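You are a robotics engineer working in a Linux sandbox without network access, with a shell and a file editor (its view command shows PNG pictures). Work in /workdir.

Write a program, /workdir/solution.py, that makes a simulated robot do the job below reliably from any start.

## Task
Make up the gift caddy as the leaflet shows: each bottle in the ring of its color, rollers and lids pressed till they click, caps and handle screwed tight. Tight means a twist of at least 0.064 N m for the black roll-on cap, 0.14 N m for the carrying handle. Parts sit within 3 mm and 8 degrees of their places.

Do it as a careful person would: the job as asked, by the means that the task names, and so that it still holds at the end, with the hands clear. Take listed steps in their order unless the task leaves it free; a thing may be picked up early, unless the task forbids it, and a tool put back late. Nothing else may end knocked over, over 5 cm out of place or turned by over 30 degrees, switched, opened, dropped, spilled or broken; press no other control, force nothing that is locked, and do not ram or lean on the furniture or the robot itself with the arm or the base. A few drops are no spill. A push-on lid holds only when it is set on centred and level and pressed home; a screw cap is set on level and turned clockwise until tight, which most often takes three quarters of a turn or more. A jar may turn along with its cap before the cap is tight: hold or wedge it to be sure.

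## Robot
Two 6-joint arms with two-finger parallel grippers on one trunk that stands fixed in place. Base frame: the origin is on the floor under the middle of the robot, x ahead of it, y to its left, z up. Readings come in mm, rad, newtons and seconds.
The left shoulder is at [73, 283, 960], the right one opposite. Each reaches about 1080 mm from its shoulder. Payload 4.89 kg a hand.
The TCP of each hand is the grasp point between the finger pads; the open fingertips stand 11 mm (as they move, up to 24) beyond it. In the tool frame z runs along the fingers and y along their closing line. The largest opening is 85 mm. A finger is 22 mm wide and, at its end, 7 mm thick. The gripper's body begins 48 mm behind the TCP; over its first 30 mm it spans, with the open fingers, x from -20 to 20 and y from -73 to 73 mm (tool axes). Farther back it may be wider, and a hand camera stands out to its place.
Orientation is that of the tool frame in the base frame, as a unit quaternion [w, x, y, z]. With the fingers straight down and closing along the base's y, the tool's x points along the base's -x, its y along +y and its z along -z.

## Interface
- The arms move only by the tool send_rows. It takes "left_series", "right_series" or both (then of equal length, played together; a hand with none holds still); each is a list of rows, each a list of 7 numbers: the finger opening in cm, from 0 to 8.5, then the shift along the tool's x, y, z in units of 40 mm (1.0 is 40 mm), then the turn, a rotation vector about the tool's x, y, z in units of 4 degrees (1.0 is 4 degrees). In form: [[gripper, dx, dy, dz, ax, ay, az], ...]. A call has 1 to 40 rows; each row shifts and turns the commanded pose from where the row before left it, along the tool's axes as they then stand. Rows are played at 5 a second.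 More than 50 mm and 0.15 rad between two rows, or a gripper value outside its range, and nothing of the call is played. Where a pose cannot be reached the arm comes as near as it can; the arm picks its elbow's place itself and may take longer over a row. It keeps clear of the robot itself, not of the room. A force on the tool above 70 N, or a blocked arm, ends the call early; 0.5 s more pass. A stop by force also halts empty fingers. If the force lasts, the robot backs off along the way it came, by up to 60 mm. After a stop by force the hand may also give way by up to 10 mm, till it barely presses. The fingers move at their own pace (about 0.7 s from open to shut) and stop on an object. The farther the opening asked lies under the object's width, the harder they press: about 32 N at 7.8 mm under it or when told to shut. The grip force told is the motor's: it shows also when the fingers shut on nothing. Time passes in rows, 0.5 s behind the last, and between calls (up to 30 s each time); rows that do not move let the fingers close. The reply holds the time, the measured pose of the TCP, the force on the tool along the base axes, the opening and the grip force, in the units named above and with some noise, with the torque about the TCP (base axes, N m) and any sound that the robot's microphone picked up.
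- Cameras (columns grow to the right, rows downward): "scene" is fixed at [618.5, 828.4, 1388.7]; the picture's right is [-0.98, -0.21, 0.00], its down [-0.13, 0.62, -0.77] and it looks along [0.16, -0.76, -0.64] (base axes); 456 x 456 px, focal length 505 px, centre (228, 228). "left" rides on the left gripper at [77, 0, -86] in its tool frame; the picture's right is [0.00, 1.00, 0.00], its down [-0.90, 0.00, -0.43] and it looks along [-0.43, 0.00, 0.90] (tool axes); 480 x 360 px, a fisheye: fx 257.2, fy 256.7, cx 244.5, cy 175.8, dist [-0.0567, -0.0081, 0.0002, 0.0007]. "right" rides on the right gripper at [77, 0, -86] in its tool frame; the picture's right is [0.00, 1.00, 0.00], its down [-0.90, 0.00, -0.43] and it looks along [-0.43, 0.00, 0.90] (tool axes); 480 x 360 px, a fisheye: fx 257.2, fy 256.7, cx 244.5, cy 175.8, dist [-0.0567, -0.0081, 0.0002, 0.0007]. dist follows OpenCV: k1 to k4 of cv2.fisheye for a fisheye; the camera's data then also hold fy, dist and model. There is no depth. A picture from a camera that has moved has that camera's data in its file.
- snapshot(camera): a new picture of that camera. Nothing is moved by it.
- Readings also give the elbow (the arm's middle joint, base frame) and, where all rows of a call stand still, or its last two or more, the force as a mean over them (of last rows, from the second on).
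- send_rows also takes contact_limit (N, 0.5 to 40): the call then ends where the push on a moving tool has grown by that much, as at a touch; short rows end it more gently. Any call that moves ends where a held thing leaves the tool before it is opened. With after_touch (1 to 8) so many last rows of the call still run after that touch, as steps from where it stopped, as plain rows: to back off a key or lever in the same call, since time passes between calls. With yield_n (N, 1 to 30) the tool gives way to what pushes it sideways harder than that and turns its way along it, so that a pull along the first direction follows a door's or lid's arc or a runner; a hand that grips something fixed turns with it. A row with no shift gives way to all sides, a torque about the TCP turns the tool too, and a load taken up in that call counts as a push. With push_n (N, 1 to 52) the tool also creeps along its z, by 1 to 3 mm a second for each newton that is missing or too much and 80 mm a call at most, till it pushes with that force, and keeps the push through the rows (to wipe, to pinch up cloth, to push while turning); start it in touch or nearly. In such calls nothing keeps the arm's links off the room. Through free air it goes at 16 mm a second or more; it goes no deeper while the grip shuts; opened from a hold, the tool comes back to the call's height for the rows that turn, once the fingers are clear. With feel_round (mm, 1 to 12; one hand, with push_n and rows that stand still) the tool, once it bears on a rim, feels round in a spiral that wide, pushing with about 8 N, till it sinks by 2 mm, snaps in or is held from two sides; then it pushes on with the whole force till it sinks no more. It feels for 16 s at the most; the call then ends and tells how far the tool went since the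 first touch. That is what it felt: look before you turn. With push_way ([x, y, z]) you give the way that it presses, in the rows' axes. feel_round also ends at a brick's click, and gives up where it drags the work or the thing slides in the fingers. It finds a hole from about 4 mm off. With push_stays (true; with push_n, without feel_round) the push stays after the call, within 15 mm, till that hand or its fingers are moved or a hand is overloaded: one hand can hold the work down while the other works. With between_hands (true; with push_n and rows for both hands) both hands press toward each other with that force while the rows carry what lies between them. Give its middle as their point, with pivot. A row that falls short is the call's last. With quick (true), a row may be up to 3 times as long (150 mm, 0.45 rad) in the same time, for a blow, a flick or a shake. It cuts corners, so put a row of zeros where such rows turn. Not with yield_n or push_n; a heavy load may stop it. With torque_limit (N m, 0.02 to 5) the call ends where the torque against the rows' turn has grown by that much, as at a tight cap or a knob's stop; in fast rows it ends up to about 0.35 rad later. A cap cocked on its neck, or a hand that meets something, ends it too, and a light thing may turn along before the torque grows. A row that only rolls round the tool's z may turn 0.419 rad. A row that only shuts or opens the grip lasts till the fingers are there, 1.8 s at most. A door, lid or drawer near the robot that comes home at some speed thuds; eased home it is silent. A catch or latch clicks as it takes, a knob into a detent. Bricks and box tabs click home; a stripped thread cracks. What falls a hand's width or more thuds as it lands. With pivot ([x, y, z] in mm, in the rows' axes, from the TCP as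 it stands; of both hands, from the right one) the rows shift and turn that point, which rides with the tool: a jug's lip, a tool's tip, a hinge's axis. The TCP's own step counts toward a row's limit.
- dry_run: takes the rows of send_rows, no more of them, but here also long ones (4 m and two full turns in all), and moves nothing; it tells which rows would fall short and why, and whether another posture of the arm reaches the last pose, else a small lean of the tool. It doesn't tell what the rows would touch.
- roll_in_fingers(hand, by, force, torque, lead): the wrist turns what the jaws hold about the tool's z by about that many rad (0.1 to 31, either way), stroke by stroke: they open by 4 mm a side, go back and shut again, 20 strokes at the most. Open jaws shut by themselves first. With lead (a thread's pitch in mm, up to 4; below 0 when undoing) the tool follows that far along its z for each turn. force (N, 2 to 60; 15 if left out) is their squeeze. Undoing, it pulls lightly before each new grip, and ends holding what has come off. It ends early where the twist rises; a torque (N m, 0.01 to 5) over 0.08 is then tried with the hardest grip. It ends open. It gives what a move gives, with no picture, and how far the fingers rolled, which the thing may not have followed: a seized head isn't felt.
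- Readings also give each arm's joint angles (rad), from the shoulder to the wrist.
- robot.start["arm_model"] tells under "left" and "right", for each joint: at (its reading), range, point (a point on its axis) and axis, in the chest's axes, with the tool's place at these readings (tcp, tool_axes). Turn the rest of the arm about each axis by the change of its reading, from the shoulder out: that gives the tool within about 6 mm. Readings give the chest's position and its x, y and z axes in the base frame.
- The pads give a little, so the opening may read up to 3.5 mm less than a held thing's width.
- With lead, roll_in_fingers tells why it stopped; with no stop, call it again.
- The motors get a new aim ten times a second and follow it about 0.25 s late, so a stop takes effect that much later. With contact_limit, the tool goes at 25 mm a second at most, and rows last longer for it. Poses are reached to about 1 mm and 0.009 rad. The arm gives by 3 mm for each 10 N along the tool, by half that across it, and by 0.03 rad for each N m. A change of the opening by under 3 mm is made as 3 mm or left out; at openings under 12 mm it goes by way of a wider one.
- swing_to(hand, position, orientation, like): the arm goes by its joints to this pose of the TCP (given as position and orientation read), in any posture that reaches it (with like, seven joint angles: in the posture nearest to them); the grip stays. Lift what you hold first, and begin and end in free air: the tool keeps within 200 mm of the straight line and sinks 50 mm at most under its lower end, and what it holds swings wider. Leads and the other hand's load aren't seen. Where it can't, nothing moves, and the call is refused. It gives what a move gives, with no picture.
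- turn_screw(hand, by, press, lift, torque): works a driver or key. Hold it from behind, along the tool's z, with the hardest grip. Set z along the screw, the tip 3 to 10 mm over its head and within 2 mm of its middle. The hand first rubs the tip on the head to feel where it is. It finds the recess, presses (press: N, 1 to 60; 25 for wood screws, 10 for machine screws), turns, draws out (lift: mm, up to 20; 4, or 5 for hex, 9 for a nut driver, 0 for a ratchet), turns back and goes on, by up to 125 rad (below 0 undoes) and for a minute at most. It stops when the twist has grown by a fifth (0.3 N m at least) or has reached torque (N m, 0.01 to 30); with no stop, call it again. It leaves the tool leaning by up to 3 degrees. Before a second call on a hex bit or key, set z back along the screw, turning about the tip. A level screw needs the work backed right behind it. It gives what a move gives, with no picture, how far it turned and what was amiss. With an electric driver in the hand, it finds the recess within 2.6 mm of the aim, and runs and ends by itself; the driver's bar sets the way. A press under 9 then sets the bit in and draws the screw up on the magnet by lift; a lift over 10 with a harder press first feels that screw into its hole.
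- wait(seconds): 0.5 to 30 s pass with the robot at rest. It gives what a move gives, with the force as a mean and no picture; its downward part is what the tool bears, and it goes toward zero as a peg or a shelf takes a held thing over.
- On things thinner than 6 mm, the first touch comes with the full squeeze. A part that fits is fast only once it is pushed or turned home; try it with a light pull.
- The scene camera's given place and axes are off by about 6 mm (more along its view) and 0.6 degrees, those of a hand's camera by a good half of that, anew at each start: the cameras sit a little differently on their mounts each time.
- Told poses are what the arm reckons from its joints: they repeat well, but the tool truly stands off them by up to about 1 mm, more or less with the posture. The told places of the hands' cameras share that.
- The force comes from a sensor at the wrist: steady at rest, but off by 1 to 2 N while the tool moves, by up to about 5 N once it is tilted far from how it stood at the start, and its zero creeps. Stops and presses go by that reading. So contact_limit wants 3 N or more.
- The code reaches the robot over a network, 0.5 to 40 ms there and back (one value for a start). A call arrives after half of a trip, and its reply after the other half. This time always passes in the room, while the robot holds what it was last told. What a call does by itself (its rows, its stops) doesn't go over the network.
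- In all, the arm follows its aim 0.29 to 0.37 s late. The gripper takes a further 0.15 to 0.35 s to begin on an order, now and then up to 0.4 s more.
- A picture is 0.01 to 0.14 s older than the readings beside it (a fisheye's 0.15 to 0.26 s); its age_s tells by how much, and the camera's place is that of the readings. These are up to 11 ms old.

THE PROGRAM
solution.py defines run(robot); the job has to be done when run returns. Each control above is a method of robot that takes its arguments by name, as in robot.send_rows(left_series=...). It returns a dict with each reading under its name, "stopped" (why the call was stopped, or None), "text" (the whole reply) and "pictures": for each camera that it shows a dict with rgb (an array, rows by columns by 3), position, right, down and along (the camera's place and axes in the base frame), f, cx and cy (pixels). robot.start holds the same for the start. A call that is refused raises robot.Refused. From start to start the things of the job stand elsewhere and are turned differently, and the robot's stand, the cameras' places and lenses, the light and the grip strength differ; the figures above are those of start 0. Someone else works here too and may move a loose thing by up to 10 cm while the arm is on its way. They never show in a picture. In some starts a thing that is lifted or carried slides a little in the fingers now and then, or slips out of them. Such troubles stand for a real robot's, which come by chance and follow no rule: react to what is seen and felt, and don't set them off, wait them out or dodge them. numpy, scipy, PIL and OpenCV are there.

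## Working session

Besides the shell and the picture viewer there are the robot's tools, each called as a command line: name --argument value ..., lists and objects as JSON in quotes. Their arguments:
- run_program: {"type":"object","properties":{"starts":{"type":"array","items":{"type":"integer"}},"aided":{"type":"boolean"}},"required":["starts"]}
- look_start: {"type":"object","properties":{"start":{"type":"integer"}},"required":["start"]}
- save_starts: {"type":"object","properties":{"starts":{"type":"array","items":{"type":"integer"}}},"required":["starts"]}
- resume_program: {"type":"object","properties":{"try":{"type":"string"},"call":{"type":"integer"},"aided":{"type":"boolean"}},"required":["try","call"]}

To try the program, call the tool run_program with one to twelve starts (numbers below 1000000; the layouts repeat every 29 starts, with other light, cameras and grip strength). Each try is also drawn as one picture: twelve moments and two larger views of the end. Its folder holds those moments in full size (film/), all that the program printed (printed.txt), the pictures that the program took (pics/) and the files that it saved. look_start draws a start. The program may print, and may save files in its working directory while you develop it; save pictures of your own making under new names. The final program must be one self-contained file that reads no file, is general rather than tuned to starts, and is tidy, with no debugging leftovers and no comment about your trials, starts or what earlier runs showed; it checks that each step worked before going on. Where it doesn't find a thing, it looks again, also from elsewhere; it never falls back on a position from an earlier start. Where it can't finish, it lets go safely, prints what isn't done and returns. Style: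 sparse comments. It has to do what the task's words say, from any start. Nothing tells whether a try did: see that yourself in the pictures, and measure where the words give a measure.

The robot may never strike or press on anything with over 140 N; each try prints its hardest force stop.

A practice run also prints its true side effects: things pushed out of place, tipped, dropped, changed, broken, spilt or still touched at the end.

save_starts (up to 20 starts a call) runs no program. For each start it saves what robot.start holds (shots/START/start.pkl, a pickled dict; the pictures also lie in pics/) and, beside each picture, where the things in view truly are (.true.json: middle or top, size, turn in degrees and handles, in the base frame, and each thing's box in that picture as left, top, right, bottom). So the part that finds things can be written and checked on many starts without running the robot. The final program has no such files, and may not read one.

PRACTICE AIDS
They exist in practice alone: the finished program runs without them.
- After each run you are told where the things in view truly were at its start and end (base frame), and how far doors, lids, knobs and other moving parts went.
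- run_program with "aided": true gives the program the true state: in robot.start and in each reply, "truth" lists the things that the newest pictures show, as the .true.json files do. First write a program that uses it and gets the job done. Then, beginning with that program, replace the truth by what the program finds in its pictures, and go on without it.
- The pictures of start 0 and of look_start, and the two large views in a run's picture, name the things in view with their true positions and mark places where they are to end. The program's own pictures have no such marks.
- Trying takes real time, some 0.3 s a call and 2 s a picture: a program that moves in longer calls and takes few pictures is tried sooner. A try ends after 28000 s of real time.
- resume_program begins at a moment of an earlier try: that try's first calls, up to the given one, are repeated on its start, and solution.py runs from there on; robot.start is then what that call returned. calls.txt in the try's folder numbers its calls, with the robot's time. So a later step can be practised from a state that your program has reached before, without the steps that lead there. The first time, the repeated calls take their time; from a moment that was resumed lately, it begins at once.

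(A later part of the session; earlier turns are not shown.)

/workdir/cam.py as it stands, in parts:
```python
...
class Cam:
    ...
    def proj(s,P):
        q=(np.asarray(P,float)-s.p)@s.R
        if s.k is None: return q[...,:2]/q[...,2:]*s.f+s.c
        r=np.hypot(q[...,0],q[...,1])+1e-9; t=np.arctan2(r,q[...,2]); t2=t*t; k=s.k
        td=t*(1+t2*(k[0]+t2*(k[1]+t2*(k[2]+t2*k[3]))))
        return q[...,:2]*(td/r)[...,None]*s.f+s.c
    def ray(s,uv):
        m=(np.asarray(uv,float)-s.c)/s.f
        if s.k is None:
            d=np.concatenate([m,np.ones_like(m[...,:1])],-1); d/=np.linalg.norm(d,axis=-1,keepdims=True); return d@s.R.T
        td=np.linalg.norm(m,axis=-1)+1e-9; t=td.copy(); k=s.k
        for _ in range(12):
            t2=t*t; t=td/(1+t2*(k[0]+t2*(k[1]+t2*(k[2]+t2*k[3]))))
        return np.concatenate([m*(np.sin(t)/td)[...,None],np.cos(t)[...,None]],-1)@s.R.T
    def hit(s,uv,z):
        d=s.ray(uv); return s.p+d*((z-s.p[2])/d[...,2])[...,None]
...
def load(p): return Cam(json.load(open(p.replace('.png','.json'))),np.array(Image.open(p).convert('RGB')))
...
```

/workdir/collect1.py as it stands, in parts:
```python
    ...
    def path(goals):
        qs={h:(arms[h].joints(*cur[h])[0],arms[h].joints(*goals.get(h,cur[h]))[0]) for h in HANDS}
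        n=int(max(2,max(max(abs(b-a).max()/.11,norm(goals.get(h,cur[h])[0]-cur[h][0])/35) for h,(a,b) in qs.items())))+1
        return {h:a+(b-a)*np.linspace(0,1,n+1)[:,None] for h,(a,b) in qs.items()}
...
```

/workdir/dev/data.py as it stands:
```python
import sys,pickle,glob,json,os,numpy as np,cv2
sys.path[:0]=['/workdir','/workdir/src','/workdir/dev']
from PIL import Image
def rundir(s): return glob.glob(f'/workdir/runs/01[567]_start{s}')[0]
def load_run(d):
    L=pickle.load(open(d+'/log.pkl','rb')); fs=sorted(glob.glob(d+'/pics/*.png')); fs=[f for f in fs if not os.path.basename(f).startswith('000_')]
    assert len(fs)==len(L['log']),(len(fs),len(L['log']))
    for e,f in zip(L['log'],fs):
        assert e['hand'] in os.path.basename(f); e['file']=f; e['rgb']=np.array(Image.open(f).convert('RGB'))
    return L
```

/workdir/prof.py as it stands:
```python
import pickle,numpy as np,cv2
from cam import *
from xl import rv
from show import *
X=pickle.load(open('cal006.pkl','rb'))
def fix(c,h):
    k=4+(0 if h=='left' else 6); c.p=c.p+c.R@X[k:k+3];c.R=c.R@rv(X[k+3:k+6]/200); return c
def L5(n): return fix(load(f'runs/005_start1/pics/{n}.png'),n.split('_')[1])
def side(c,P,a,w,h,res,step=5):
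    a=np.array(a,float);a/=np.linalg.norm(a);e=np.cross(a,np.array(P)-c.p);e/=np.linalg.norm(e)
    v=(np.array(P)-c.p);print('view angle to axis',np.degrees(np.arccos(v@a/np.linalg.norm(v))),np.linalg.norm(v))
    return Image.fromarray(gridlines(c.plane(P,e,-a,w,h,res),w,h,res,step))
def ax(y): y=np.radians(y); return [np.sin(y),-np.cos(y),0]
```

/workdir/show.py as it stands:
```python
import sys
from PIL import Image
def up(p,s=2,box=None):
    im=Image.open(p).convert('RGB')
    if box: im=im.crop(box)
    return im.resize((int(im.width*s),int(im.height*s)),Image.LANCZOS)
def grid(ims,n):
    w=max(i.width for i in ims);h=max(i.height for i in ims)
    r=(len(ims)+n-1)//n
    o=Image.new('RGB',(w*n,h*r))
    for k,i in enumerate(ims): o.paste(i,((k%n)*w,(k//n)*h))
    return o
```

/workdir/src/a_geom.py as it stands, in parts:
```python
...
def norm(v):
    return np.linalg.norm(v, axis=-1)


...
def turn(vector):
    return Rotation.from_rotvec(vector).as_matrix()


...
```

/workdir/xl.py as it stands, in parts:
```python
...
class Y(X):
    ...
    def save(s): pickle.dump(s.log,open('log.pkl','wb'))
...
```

View /workdir/v/a.png

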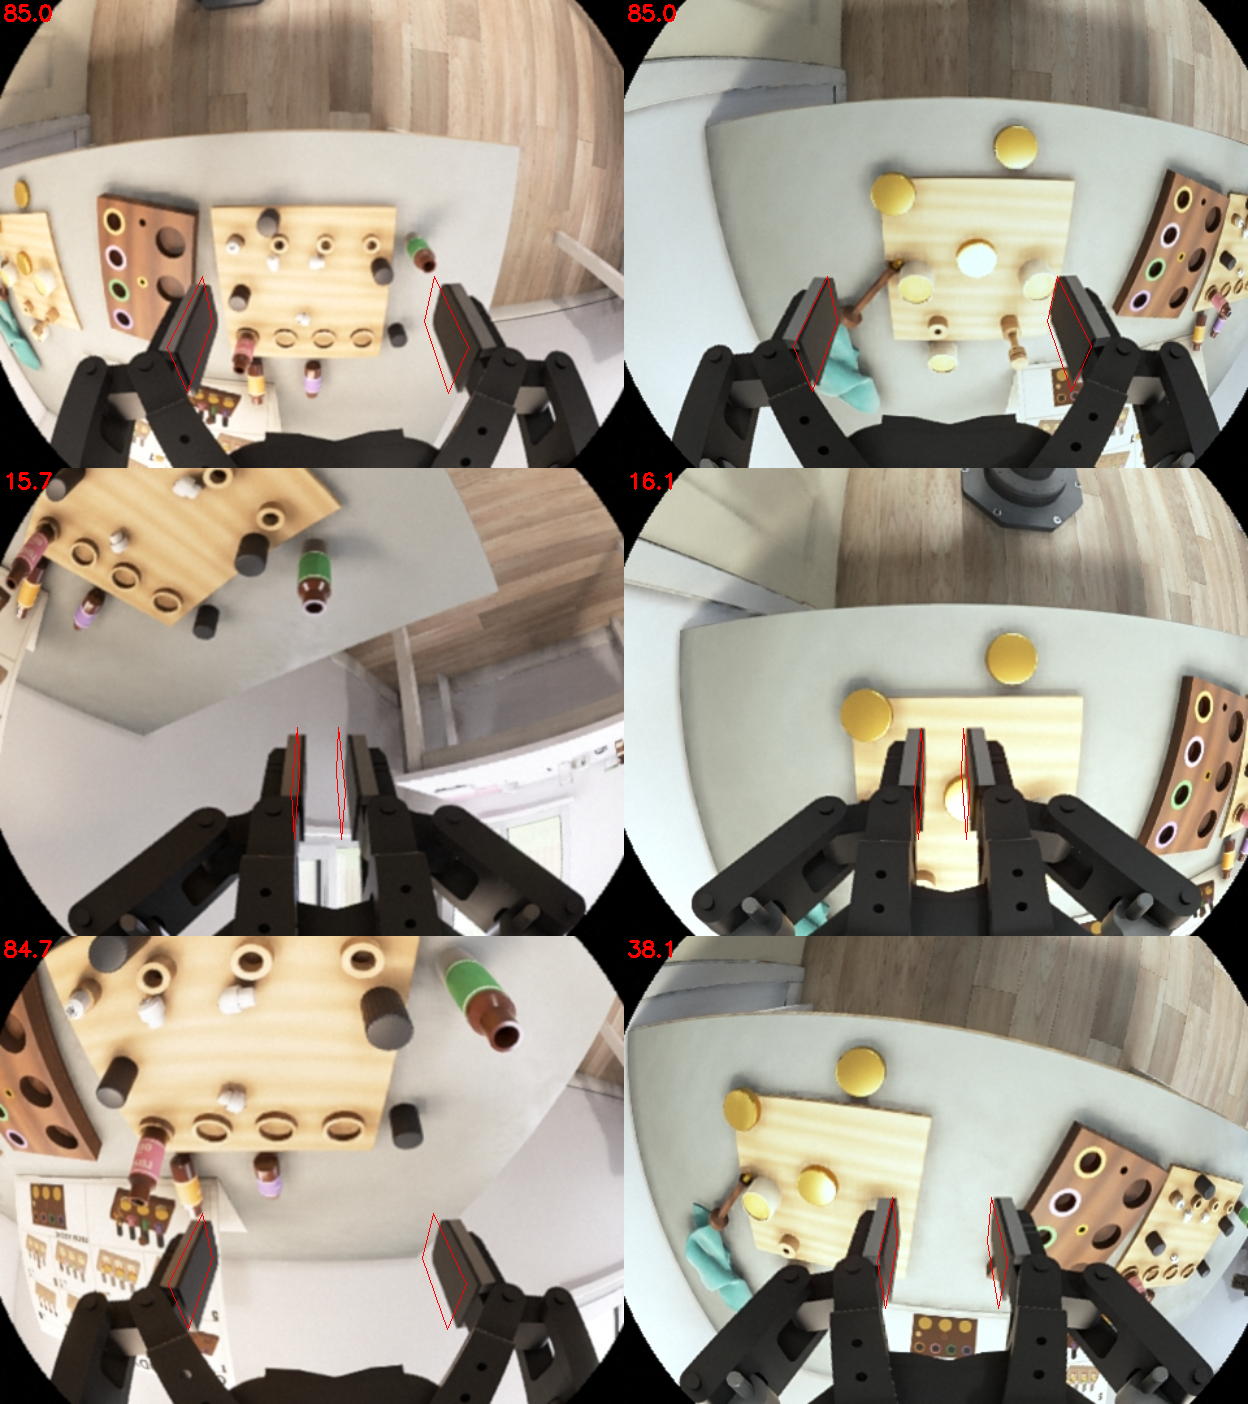

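```bash
cd /workdir && cat > dev/cal0.py <<'E'
from data import *
from cam import *
from a_geom import turn
from scipy.optimize import least_squares
from scipy.ndimage import map_coordinates,gaussian_filter1d
F=np.array([[-84,46],[-28,46],[28,46],[84,46],[0,0],[92,-3],[-72,-46],[0,-46],[72,-46]],float); RAD=[13.6]*4+[4.3,5.7]+[22.6]*3
def world(c,F): a=c[2];return np.c_[c[0]+F[:,0]*np.cos(a)-F[:,1]*np.sin(a),c[1]+F[:,0]*np.sin(a)+F[:,1]*np.cos(a),np.full(len(F),c[3])]
out={}
for s in range(58,86):
    D=load_run(rundir(s)); t=D['truth'][0]; L=[d for d in D['log'] if d['tag']=='caddy' or True]
    x=np.r_[t['centre'][:2],np.radians(t['yaw'])*100,764.8,np.zeros(12)]; x0=x.copy()
    def cams(x):
        o=[]
        for d in L:
            c=Cam(d);k=4+(0 if d['hand']=='left' else 6); c.p=c.p+c.R@x[k:k+3];c.R=c.R@turn(x[k+3:k+6]/200);o.append(c)
        return o
    for rnd in range(2):
        obs=[]
        for i,cam in enumerate(cams(x)):
            g=np.log(cam.rgb.astype(float).mean(2)+20)
            for j,P in enumerate(world([x[0],x[1],x[2]/100,x[3]],F)):
                if j==5 or (rnd==0 and j==4) or np.linalg.norm(P-cam.p)>380: continue
                P=P.copy();ok=True
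                for it,w in enumerate((7,4,2.5,1.5) if rnd==0 else (2,1.5)):
                    a=np.arange(48)/48*2*np.pi; n=np.c_[np.cos(a),np.sin(a),0*a]; r=np.arange(max(RAD[j]-w-1,.5),RAD[j]+w+1,.1)
                    uv=cam.proj(P+n[:,None]*r[None,:,None])
                    if uv[...,0].min()<3 or uv[...,0].max()>476 or uv[...,1].min()<3 or uv[...,1].max()>350: ok=False;break
                    v=gaussian_filter1d(map_coordinates(g,[uv[...,1],uv[...,0]],order=1),4,axis=1,order=1); k=v[:,8:-8].argmax(1)+8; rr=r[k]
                    A=np.c_[n[:,:2],np.ones(48)];W=np.ones(48)
                    for _ in range(8): q=np.linalg.lstsq(A*W[:,None],rr*W,rcond=None)[0]; e=rr-A@q; W=1/np.sqrt(1+(e/.3)**2)
                    P[:2]+=q[:2]
                if ok and np.percentile(abs(e),85)<.45 and abs(q[2]-RAD[j])<1: obs.append((i,j,cam.proj(P)))
        def res(x):
            C=cams(x);W=world([x[0],x[1],x[2]/100,x[3]],F)
            return np.r_[np.concatenate([C[i].proj(W[j])-uv for i,j,uv in obs]),x[4:16]*.1,(x[3]-764.8)*1.0]
        r=least_squares(res,x,loss='soft_l1',f_scale=.5); x=r.x
    print(s,len(obs),np.round(x[:4]-x0[:4],1),np.round(x[4:16],1),'rms %.2f'%np.sqrt(np.mean(r.fun[:2*len(obs)]**2)),flush=True); out[s]=x
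pickle.dump(out,open('/workdir/dev/cal0.pkl','wb'))
E
cd dev && time python cal0.py
```

```text
Traceback (most recent call last):
  File "/workdir/dev/cal0.py", line 10, in <module>
    D=load_run(rundir(s)); t=D['truth'][0]; L=[d for d in D['log'] if d['tag']=='caddy' or True]
                             ~~~~~~~~~~^^^
TypeError: 'NoneType' object is not subscriptable

real	0m0.658s
user	0m0.666s
sys	0m0.076s
```

```bash
cd /workdir && ls shots/0 shots/0/pics && python - <<'E'
import json
d=json.load(open('shots/0/pics/000_scene.true.json')); print(type(d), len(d), d[:1] if isinstance(d,list) else list(d))
import sys; sys.path.insert(0,'dev')
from data import *
print([ (s,len(pickle.load(open(rundir(s)+'/log.pkl','rb'))['truth'] or [])) for s in range(58,86)])
for s in range(4): print(s,[len(json.load(open(f))) for f in glob.glob(f'shots/{s}/pics/*.true.json')],[len(json.load(open(f))) for f in glob.glob(f'shots/{s+29}/pics/*.true.json')])
E
```

```text
shots/0:
pics
start.pkl

shots/0/pics:
000_left.json
000_left.png
000_left.true.json
000_right.json
000_right.png
000_right.true.json
000_scene.json
000_scene.png
000_scene.true.json
<class 'dict'> 2 ['time_s', 'things']
[(58, 0), (59, 0), (60, 0), (61, 0), (62, 16), (63, 16), (64, 16), (65, 16), (66, 16), (67, 16), (68, 16), (69, 16), (70, 16), (71, 16), (72, 16), (73, 16), (74, 16), (75, 16), (76, 16), (77, 16), (78, 16), (79, 16), (80, 16), (81, 16), (82, 16), (83, 16), (84, 16), (85, 16)]
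0 [2, 2, 2] [2, 2, 2]
1 [2, 2, 2] [2, 2, 2]
2 [2, 2, 2] [2, 2, 2]
3 [2, 2, 2] [2, 2, 2]
```

```bash
cd /workdir && cat >> dev/data.py <<'E'
def truth(layout):
    out=[]
    for f in glob.glob(f'/workdir/shots/{layout}/pics/*.true.json')+glob.glob(f'/workdir/shots/{layout+29}/pics/*.true.json'):
        for t in json.load(open(f))['things']:
            if not any(o['name']==t['name'] and np.abs(np.subtract(o['centre'],t['centre'])).max()<3 for o in out): out.append(t)
    return sorted(out,key=lambda t:'caddy' not in t['name'])
def load_start(s):
    D=load_run(rundir(s)); D['truth']=D['truth'] or truth(s%29); return D
E
cd dev && sed -i 's/D=load_run(rundir(s)); t=/D=load_start(s); t=/' cal0.py && python -c "
from data import *
print([len(truth(i)) for i in range(4)])" && time python cal0.py
```

```text
[16, 16, 16, 16]
58 62 [ 0.6 -0.4  0.1  0. ] [-1.4  0.3  1.9  0.3 -0.1 -0.9  1.2 -0.5  5.  -1.1  0.6 -0.6] rms 0.24
59 29 [0.1 0.1 0.5 0.2] [ 1.2  0.6  0.2 -0.8  1.4  0.7  0.4  2.   0.  -0.2  0.8 -0.2] rms 0.11
60 28 [-0.  -0.3 -0.7  0.4] [ 1.2 -0.7 -1.7 -2.7  1.  -1.3  1.7  2.6 -4.5 -0.3  0.5  1.3] rms 0.22
61 47 [ 0.4 -0.2  0.3 -0.5] [ 1.   0.5  3.9 -0.8  0.   0.2 -0.9  3.1  6.4 -1.9  1.9 -0.4] rms 0.22
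62 26 [-0.9 -1.   0.4 -0.3] [-2.5  0.6  9.8  0.8  1.1 -0.8  0.   0.   0.   0.   0.   0. ] rms 0.14
63 64 [ 0.5 -0.7  0.6 -0.2] [-2.1 -0.5 11.2 -0.1 -0.4  0.2  1.5 -3.8 -5.3 -0.2  0.3  1.3] rms 0.16
64 37 [-0.5  0.6 -0.5 -0.1] [-3.4 -1.6 -0.8 -2.   1.4 -0.4 -1.6  3.8 -2.4  0.8  0.5  1.5] rms 0.24
65 70 [ 0.3  0.  -0.7  0.5] [ 3.   0.1  6.5  1.   0.1 -0.6 -0.2  0.8 -5.7 -0.5 -1.4  0.2] rms 0.20
66 67 [-0.3  0.3 -0.4  0.4] [ 5.4 -5.1  0.  -3.3  1.1 -2.4 -2.9 -0.7 -1.5  0.4  0.4 -0.8] rms 0.38
67 75 [-0.9 -0.4  0.6 -0.9] [ 4.4 -3.8  2.8  0.4  0.6 -0.8  2.   2.4  6.4 -1.1  0.7  1.4] rms 0.35
68 39 [-0.5 -0.3  0.6 -1.9] [-3.5  1.  -3.4 -0.2 -0.2  0.3  2.4 -0.6 -0.7  0.6  0.1 -0.4] rms 0.18
69 69 [ 0.8 -0.6  0.2 -0.6] [ 0.9  2.4 -5.4  0.3  0.2  0.7  0.4  0.9  4.5 -1.2  0.5  0.1] rms 0.22
70 69 [-0.1  0.4 -0.1  0.4] [ 1.4 -1.8  3.2 -0.4 -0.3  0.  -2.2 -2.  -6.4  0.2  0.7 -0.1] rms 0.29
71 60 [-0.5  0.5 -0.7 -0.3] [ 4.2 -1.7 -5.3  0.4  0.8 -0.3  0.2  1.2 -1.4 -0.5  0.7  1.1] rms 0.21
72 75 [-0.2  0.1 -1.  -0.2] [ 1.8  0.6 -2.5 -2.  -0.5  0.9 -1.6 -0.9  6.9 -1.7  1.4  1.3] rms 0.28
73 34 [-0.6  0.3 -0.7 -0.1] [ 2.6  7.9 -3.8  3.5  1.3 -1.1  4.7  1.  -0.5  0.7 -0.6  0.7] rms 0.22
74 77 [-0.8 -0.3 -0.4 -0.5] [ 2.8  0.9  3.6 -0.8  0.5 -0.1 -0.3  0.7 -2.2  0.6  0.5  0.2] rms 0.21
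75 77 [-0.6 -0.4 -0.  -0. ] [ 1.  -1.9 -5.1  0.2  0.6  0.6 -0.3 -1.7  0.7 -2.1 -0.2  1. ] rms 0.21
76 66 [ 0.2  1.2  0.8 -0.4] [-4.7 -0.1 -4.  -0.5  0.4 -0.  -3.2 -2.6  5.  -0.4  1.4  0.8] rms 0.29
77 44 [ 0.1  0.4  0.1 -0.1] [ 1.3 -0.4 -2.9  0.4 -0.2 -0.6  1.2 -1.9 -3.5 -1.3  2.7  0.7] rms 0.18
78 66 [-0.7  0.4  0.5 -0.1] [-0.  -2.6 -7.3 -1.  -0.  -0.4  0.7  0.1  5.6  0.7 -1.  -2.4] rms 0.40
79 61 [-0.3 -0.4 -0.   0.2] [ 1.4 -0.7 -4.2 -0.7  0.5 -0.7 -2.9 -2.   2.9 -1.1  0.1 -0.2] rms 0.23
80 46 [ 0.6 -0.   0.6 -0.8] [ 0.3  4.8  1.9  2.7  1.1  1.7 -1.   1.6 -5.3 -1.4  0.2 -1.7] rms 0.17
81 53 [-0.4 -1.2  0.1  0.1] [ 1.9  4.3 -5.2  1.  -2.  -0.1  2.4  1.9  1.7  0.4  2.5 -0.1] rms 0.32
82 86 [-0.4  0.3  0.1  0.4] [-0.5  2.5  2.5 -0.3  0.4  0.2  0.7  0.4  4.7 -0.4  1.   1.4] rms 0.22
83 68 [-1.3  0.2 -0.1  0.1] [ 0.6 -1.  -1.6 -2.1  1.1  0.5  0.7 -2.1 -5.6 -0.7 -0.3  0.1] rms 0.30
84 61 [-0.1 -0.2 -0.8 -0.6] [ 1.8 -0.9  0.5 -2.   0.5  1.  -1.1 -1.1 -6.1 -1.1 -1.5 -0.3] rms 0.32
85 34 [-0.1  0.1  0.5 -0.1] [-0.5  2.4 -6.4 -0.2 -0.2 -0.4 -0.2 -1.9 -2.6 -2.3 -1.1  0.2] rms 0.12
real	0m25.633s
user	0m25.598s
sys	0m0.143s
```

```bash
cd /workdir && cat >> dev/data.py <<'E'
def cal_cam(e,x):
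    from cam import Cam; from a_geom import turn
    c=Cam(e);k=4+(0 if e['hand']=='left' else 6); c.p=c.p+c.R@x[k:k+3];c.R=c.R@turn(x[k+3:k+6]/200); return c
E
cat > /tmp/a.py <<'E'
import sys; sys.path.insert(0,'/workdir/dev')
from data import *
from show import *
X=pickle.load(open('/workdir/dev/cal0.pkl','rb'))
best=[]
for s in (74,75,83,84,70,67):
    L=load_start(s)['log']
    for i,e in enumerate(L):
        c=cal_cam(e,X[s]); P=np.array([[1020,y,740] for y in(-230,230)]+[[1140,y,1040] for y in(-230,230)]); uv=c.proj(P)
        ok=(np.hypot(*(uv-c.c).T)<235)&(uv[:,1]>5)&(uv[:,1]<300)
        best.append((ok.sum(),s,i))
best.sort(reverse=True); print(best[:12])
ims=[]
for n,s,i in best[:6]:
    e=load_start(s)['log'][i]; im=cv2.resize(e['rgb'],None,fx=1.25,fy=1.25); cv2.putText(im,f'{s} {i}',(3,20),0,.7,(255,0,0),2); ims.append(Image.fromarray(im))
grid(ims,2).save('/workdir/v/a.png')
E
python /tmp/a.py
```

```text
[(np.int64(2), 84, 25), (np.int64(2), 84, 23), (np.int64(2), 84, 22), (np.int64(2), 84, 19), (np.int64(2), 84, 15), (np.int64(2), 84, 13), (np.int64(2), 84, 9), (np.int64(2), 84, 7), (np.int64(2), 84, 4), (np.int64(2), 84, 1), (np.int64(2), 83, 25), (np.int64(2), 83, 24)]
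```

View /workdir/v/a.png

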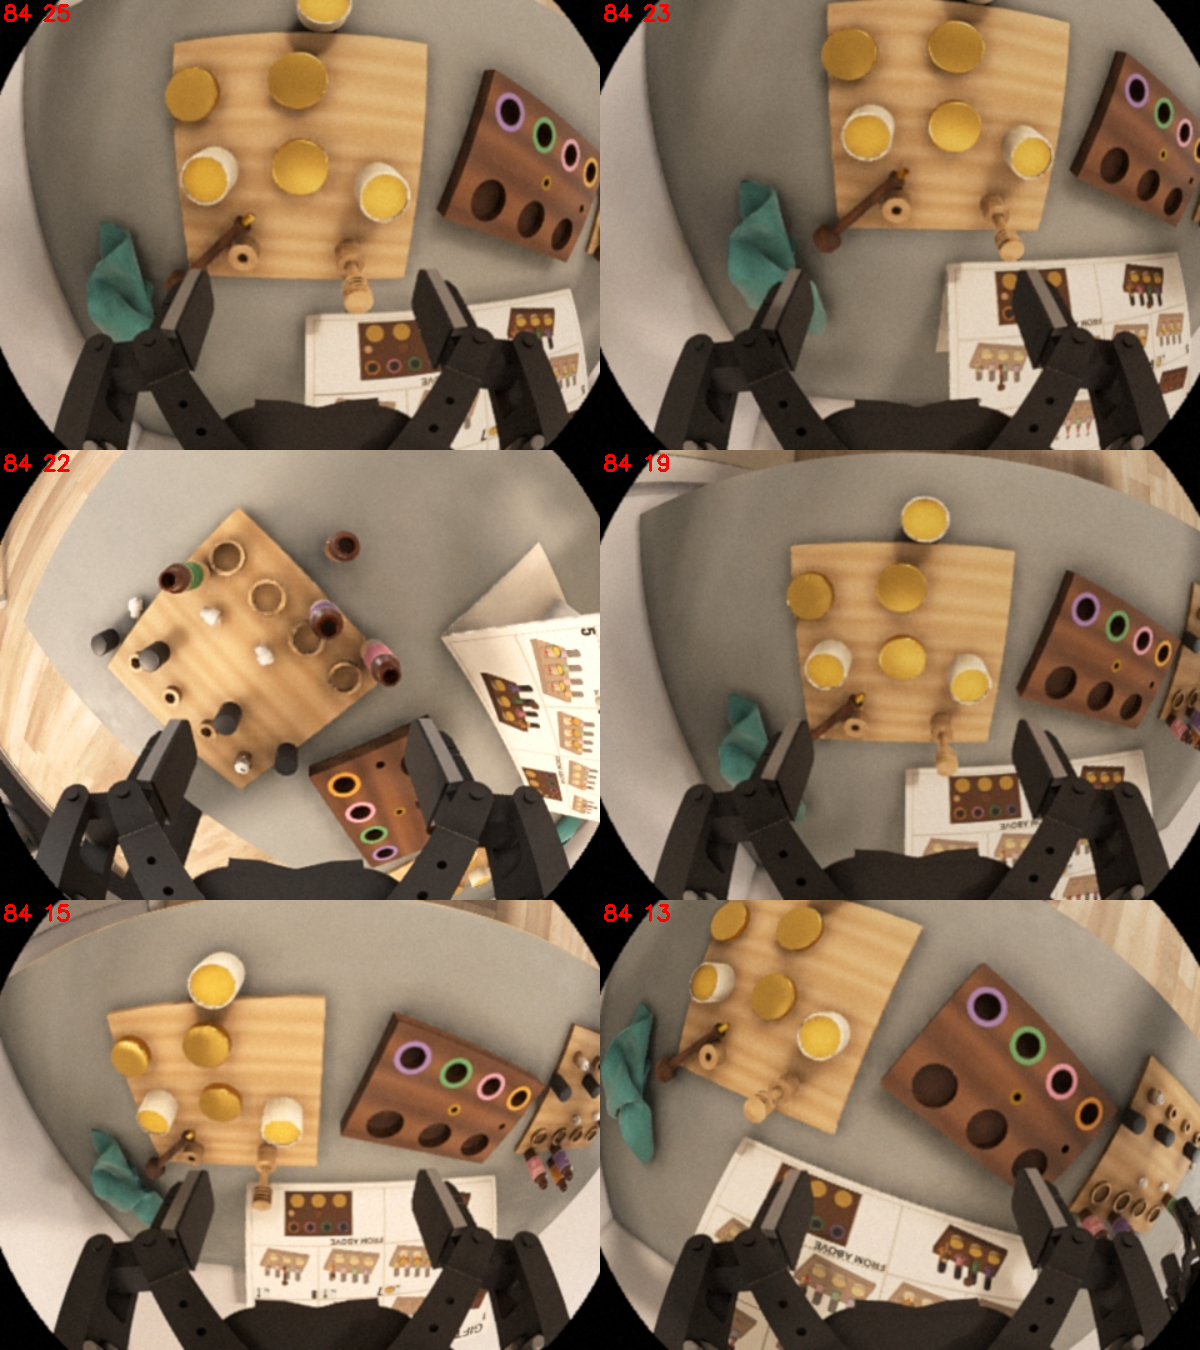

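```bash
cd /workdir && cat > /tmp/a.py <<'E'
import sys; sys.path.insert(0,'/workdir/dev')
from data import *
from show import *
from cam import *
X=pickle.load(open('/workdir/dev/cal0.pkl','rb')); L=load_start(84)['log']
for i,pts in((23,[(348,264),(577,253),(337,351)]),(22,[(443,187),(540,93)]),(19,[(306,319),(545,300)]),(15,[(245,284),(496,276)]),(13,[(145,238)])):
    c=cal_cam(L[i],X[84]); print(i,np.round(c.hit(np.array(pts)/1.25-.1,740)))
ims=[]
for f in ('runs/017_start84/pics/000_scene.png','shots/26/pics/000_scene.png'):
    ims.append(up(f,1.5))
grid(ims,2).save('/workdir/v/a.png')
E
python /tmp/a.py
```

```text
23 [[ 993. -267.  740.]
 [ 998.  163.  740.]
 [1181. -268.  740.]]
22 [[ 995.  146.  740.]
 [1188.  145.  740.]]
19 [[ 993. -268.  740.]
 [ 999.  170.  740.]]
15 [[ 995. -273.  740.]
 [ 997.  159.  740.]]
13 [[ 994. -269.  740.]]
```

View /workdir/v/a.png

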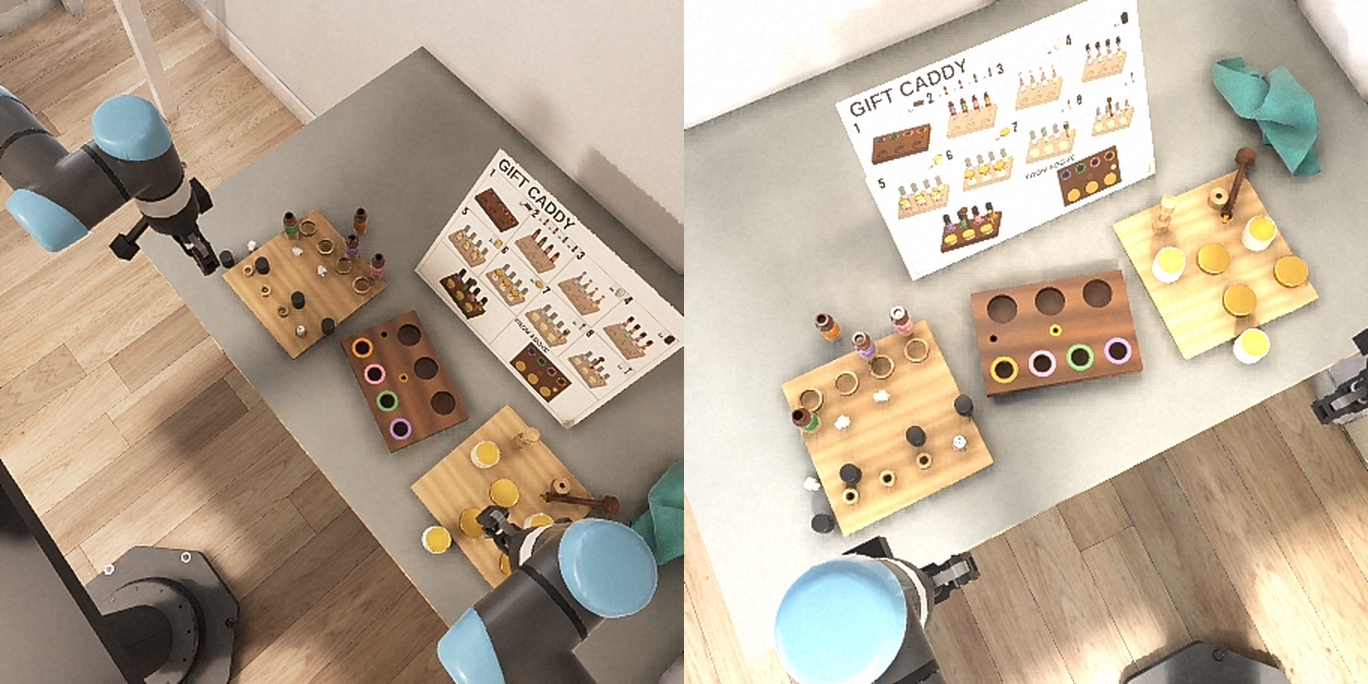

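```bash
cd /workdir && cat > /tmp/a.py <<'E'
import sys; sys.path.insert(0,'/workdir/dev')
from data import *
from cam import *
A,B=load('runs/017_start84/pics/000_scene.png'),load('shots/26/pics/000_scene.png')
def tri(a,b):
    M=np.zeros((3,3));v=np.zeros(3)
    for c,u in((A,a),(B,b)): d=c.ray(np.array(u)/1.5-.17);Q=np.eye(3)-np.outer(d,d);M+=Q;v+=Q@c.p
    return np.round(np.linalg.solve(M,v))
print(tri((499,150),(151,102)),tri((415,271),(230,279)),tri((567,429),(471,175)))
for c,u in((A,(499,150)),(B,(151,102))):
    d=c.ray(np.array(u)/1.5-.17); print(np.round(c.p+d*(1090-c.p[0])/d[0]))
import prof
E
python /tmp/a.py; ls v
```

```text
[1137.  152. 1003.] [993. 152. 734.] [ 993. -267.  726.]
[1090.  131. 1055.]
[1090.  155. 1083.]
a.png
b.png
c.png
```

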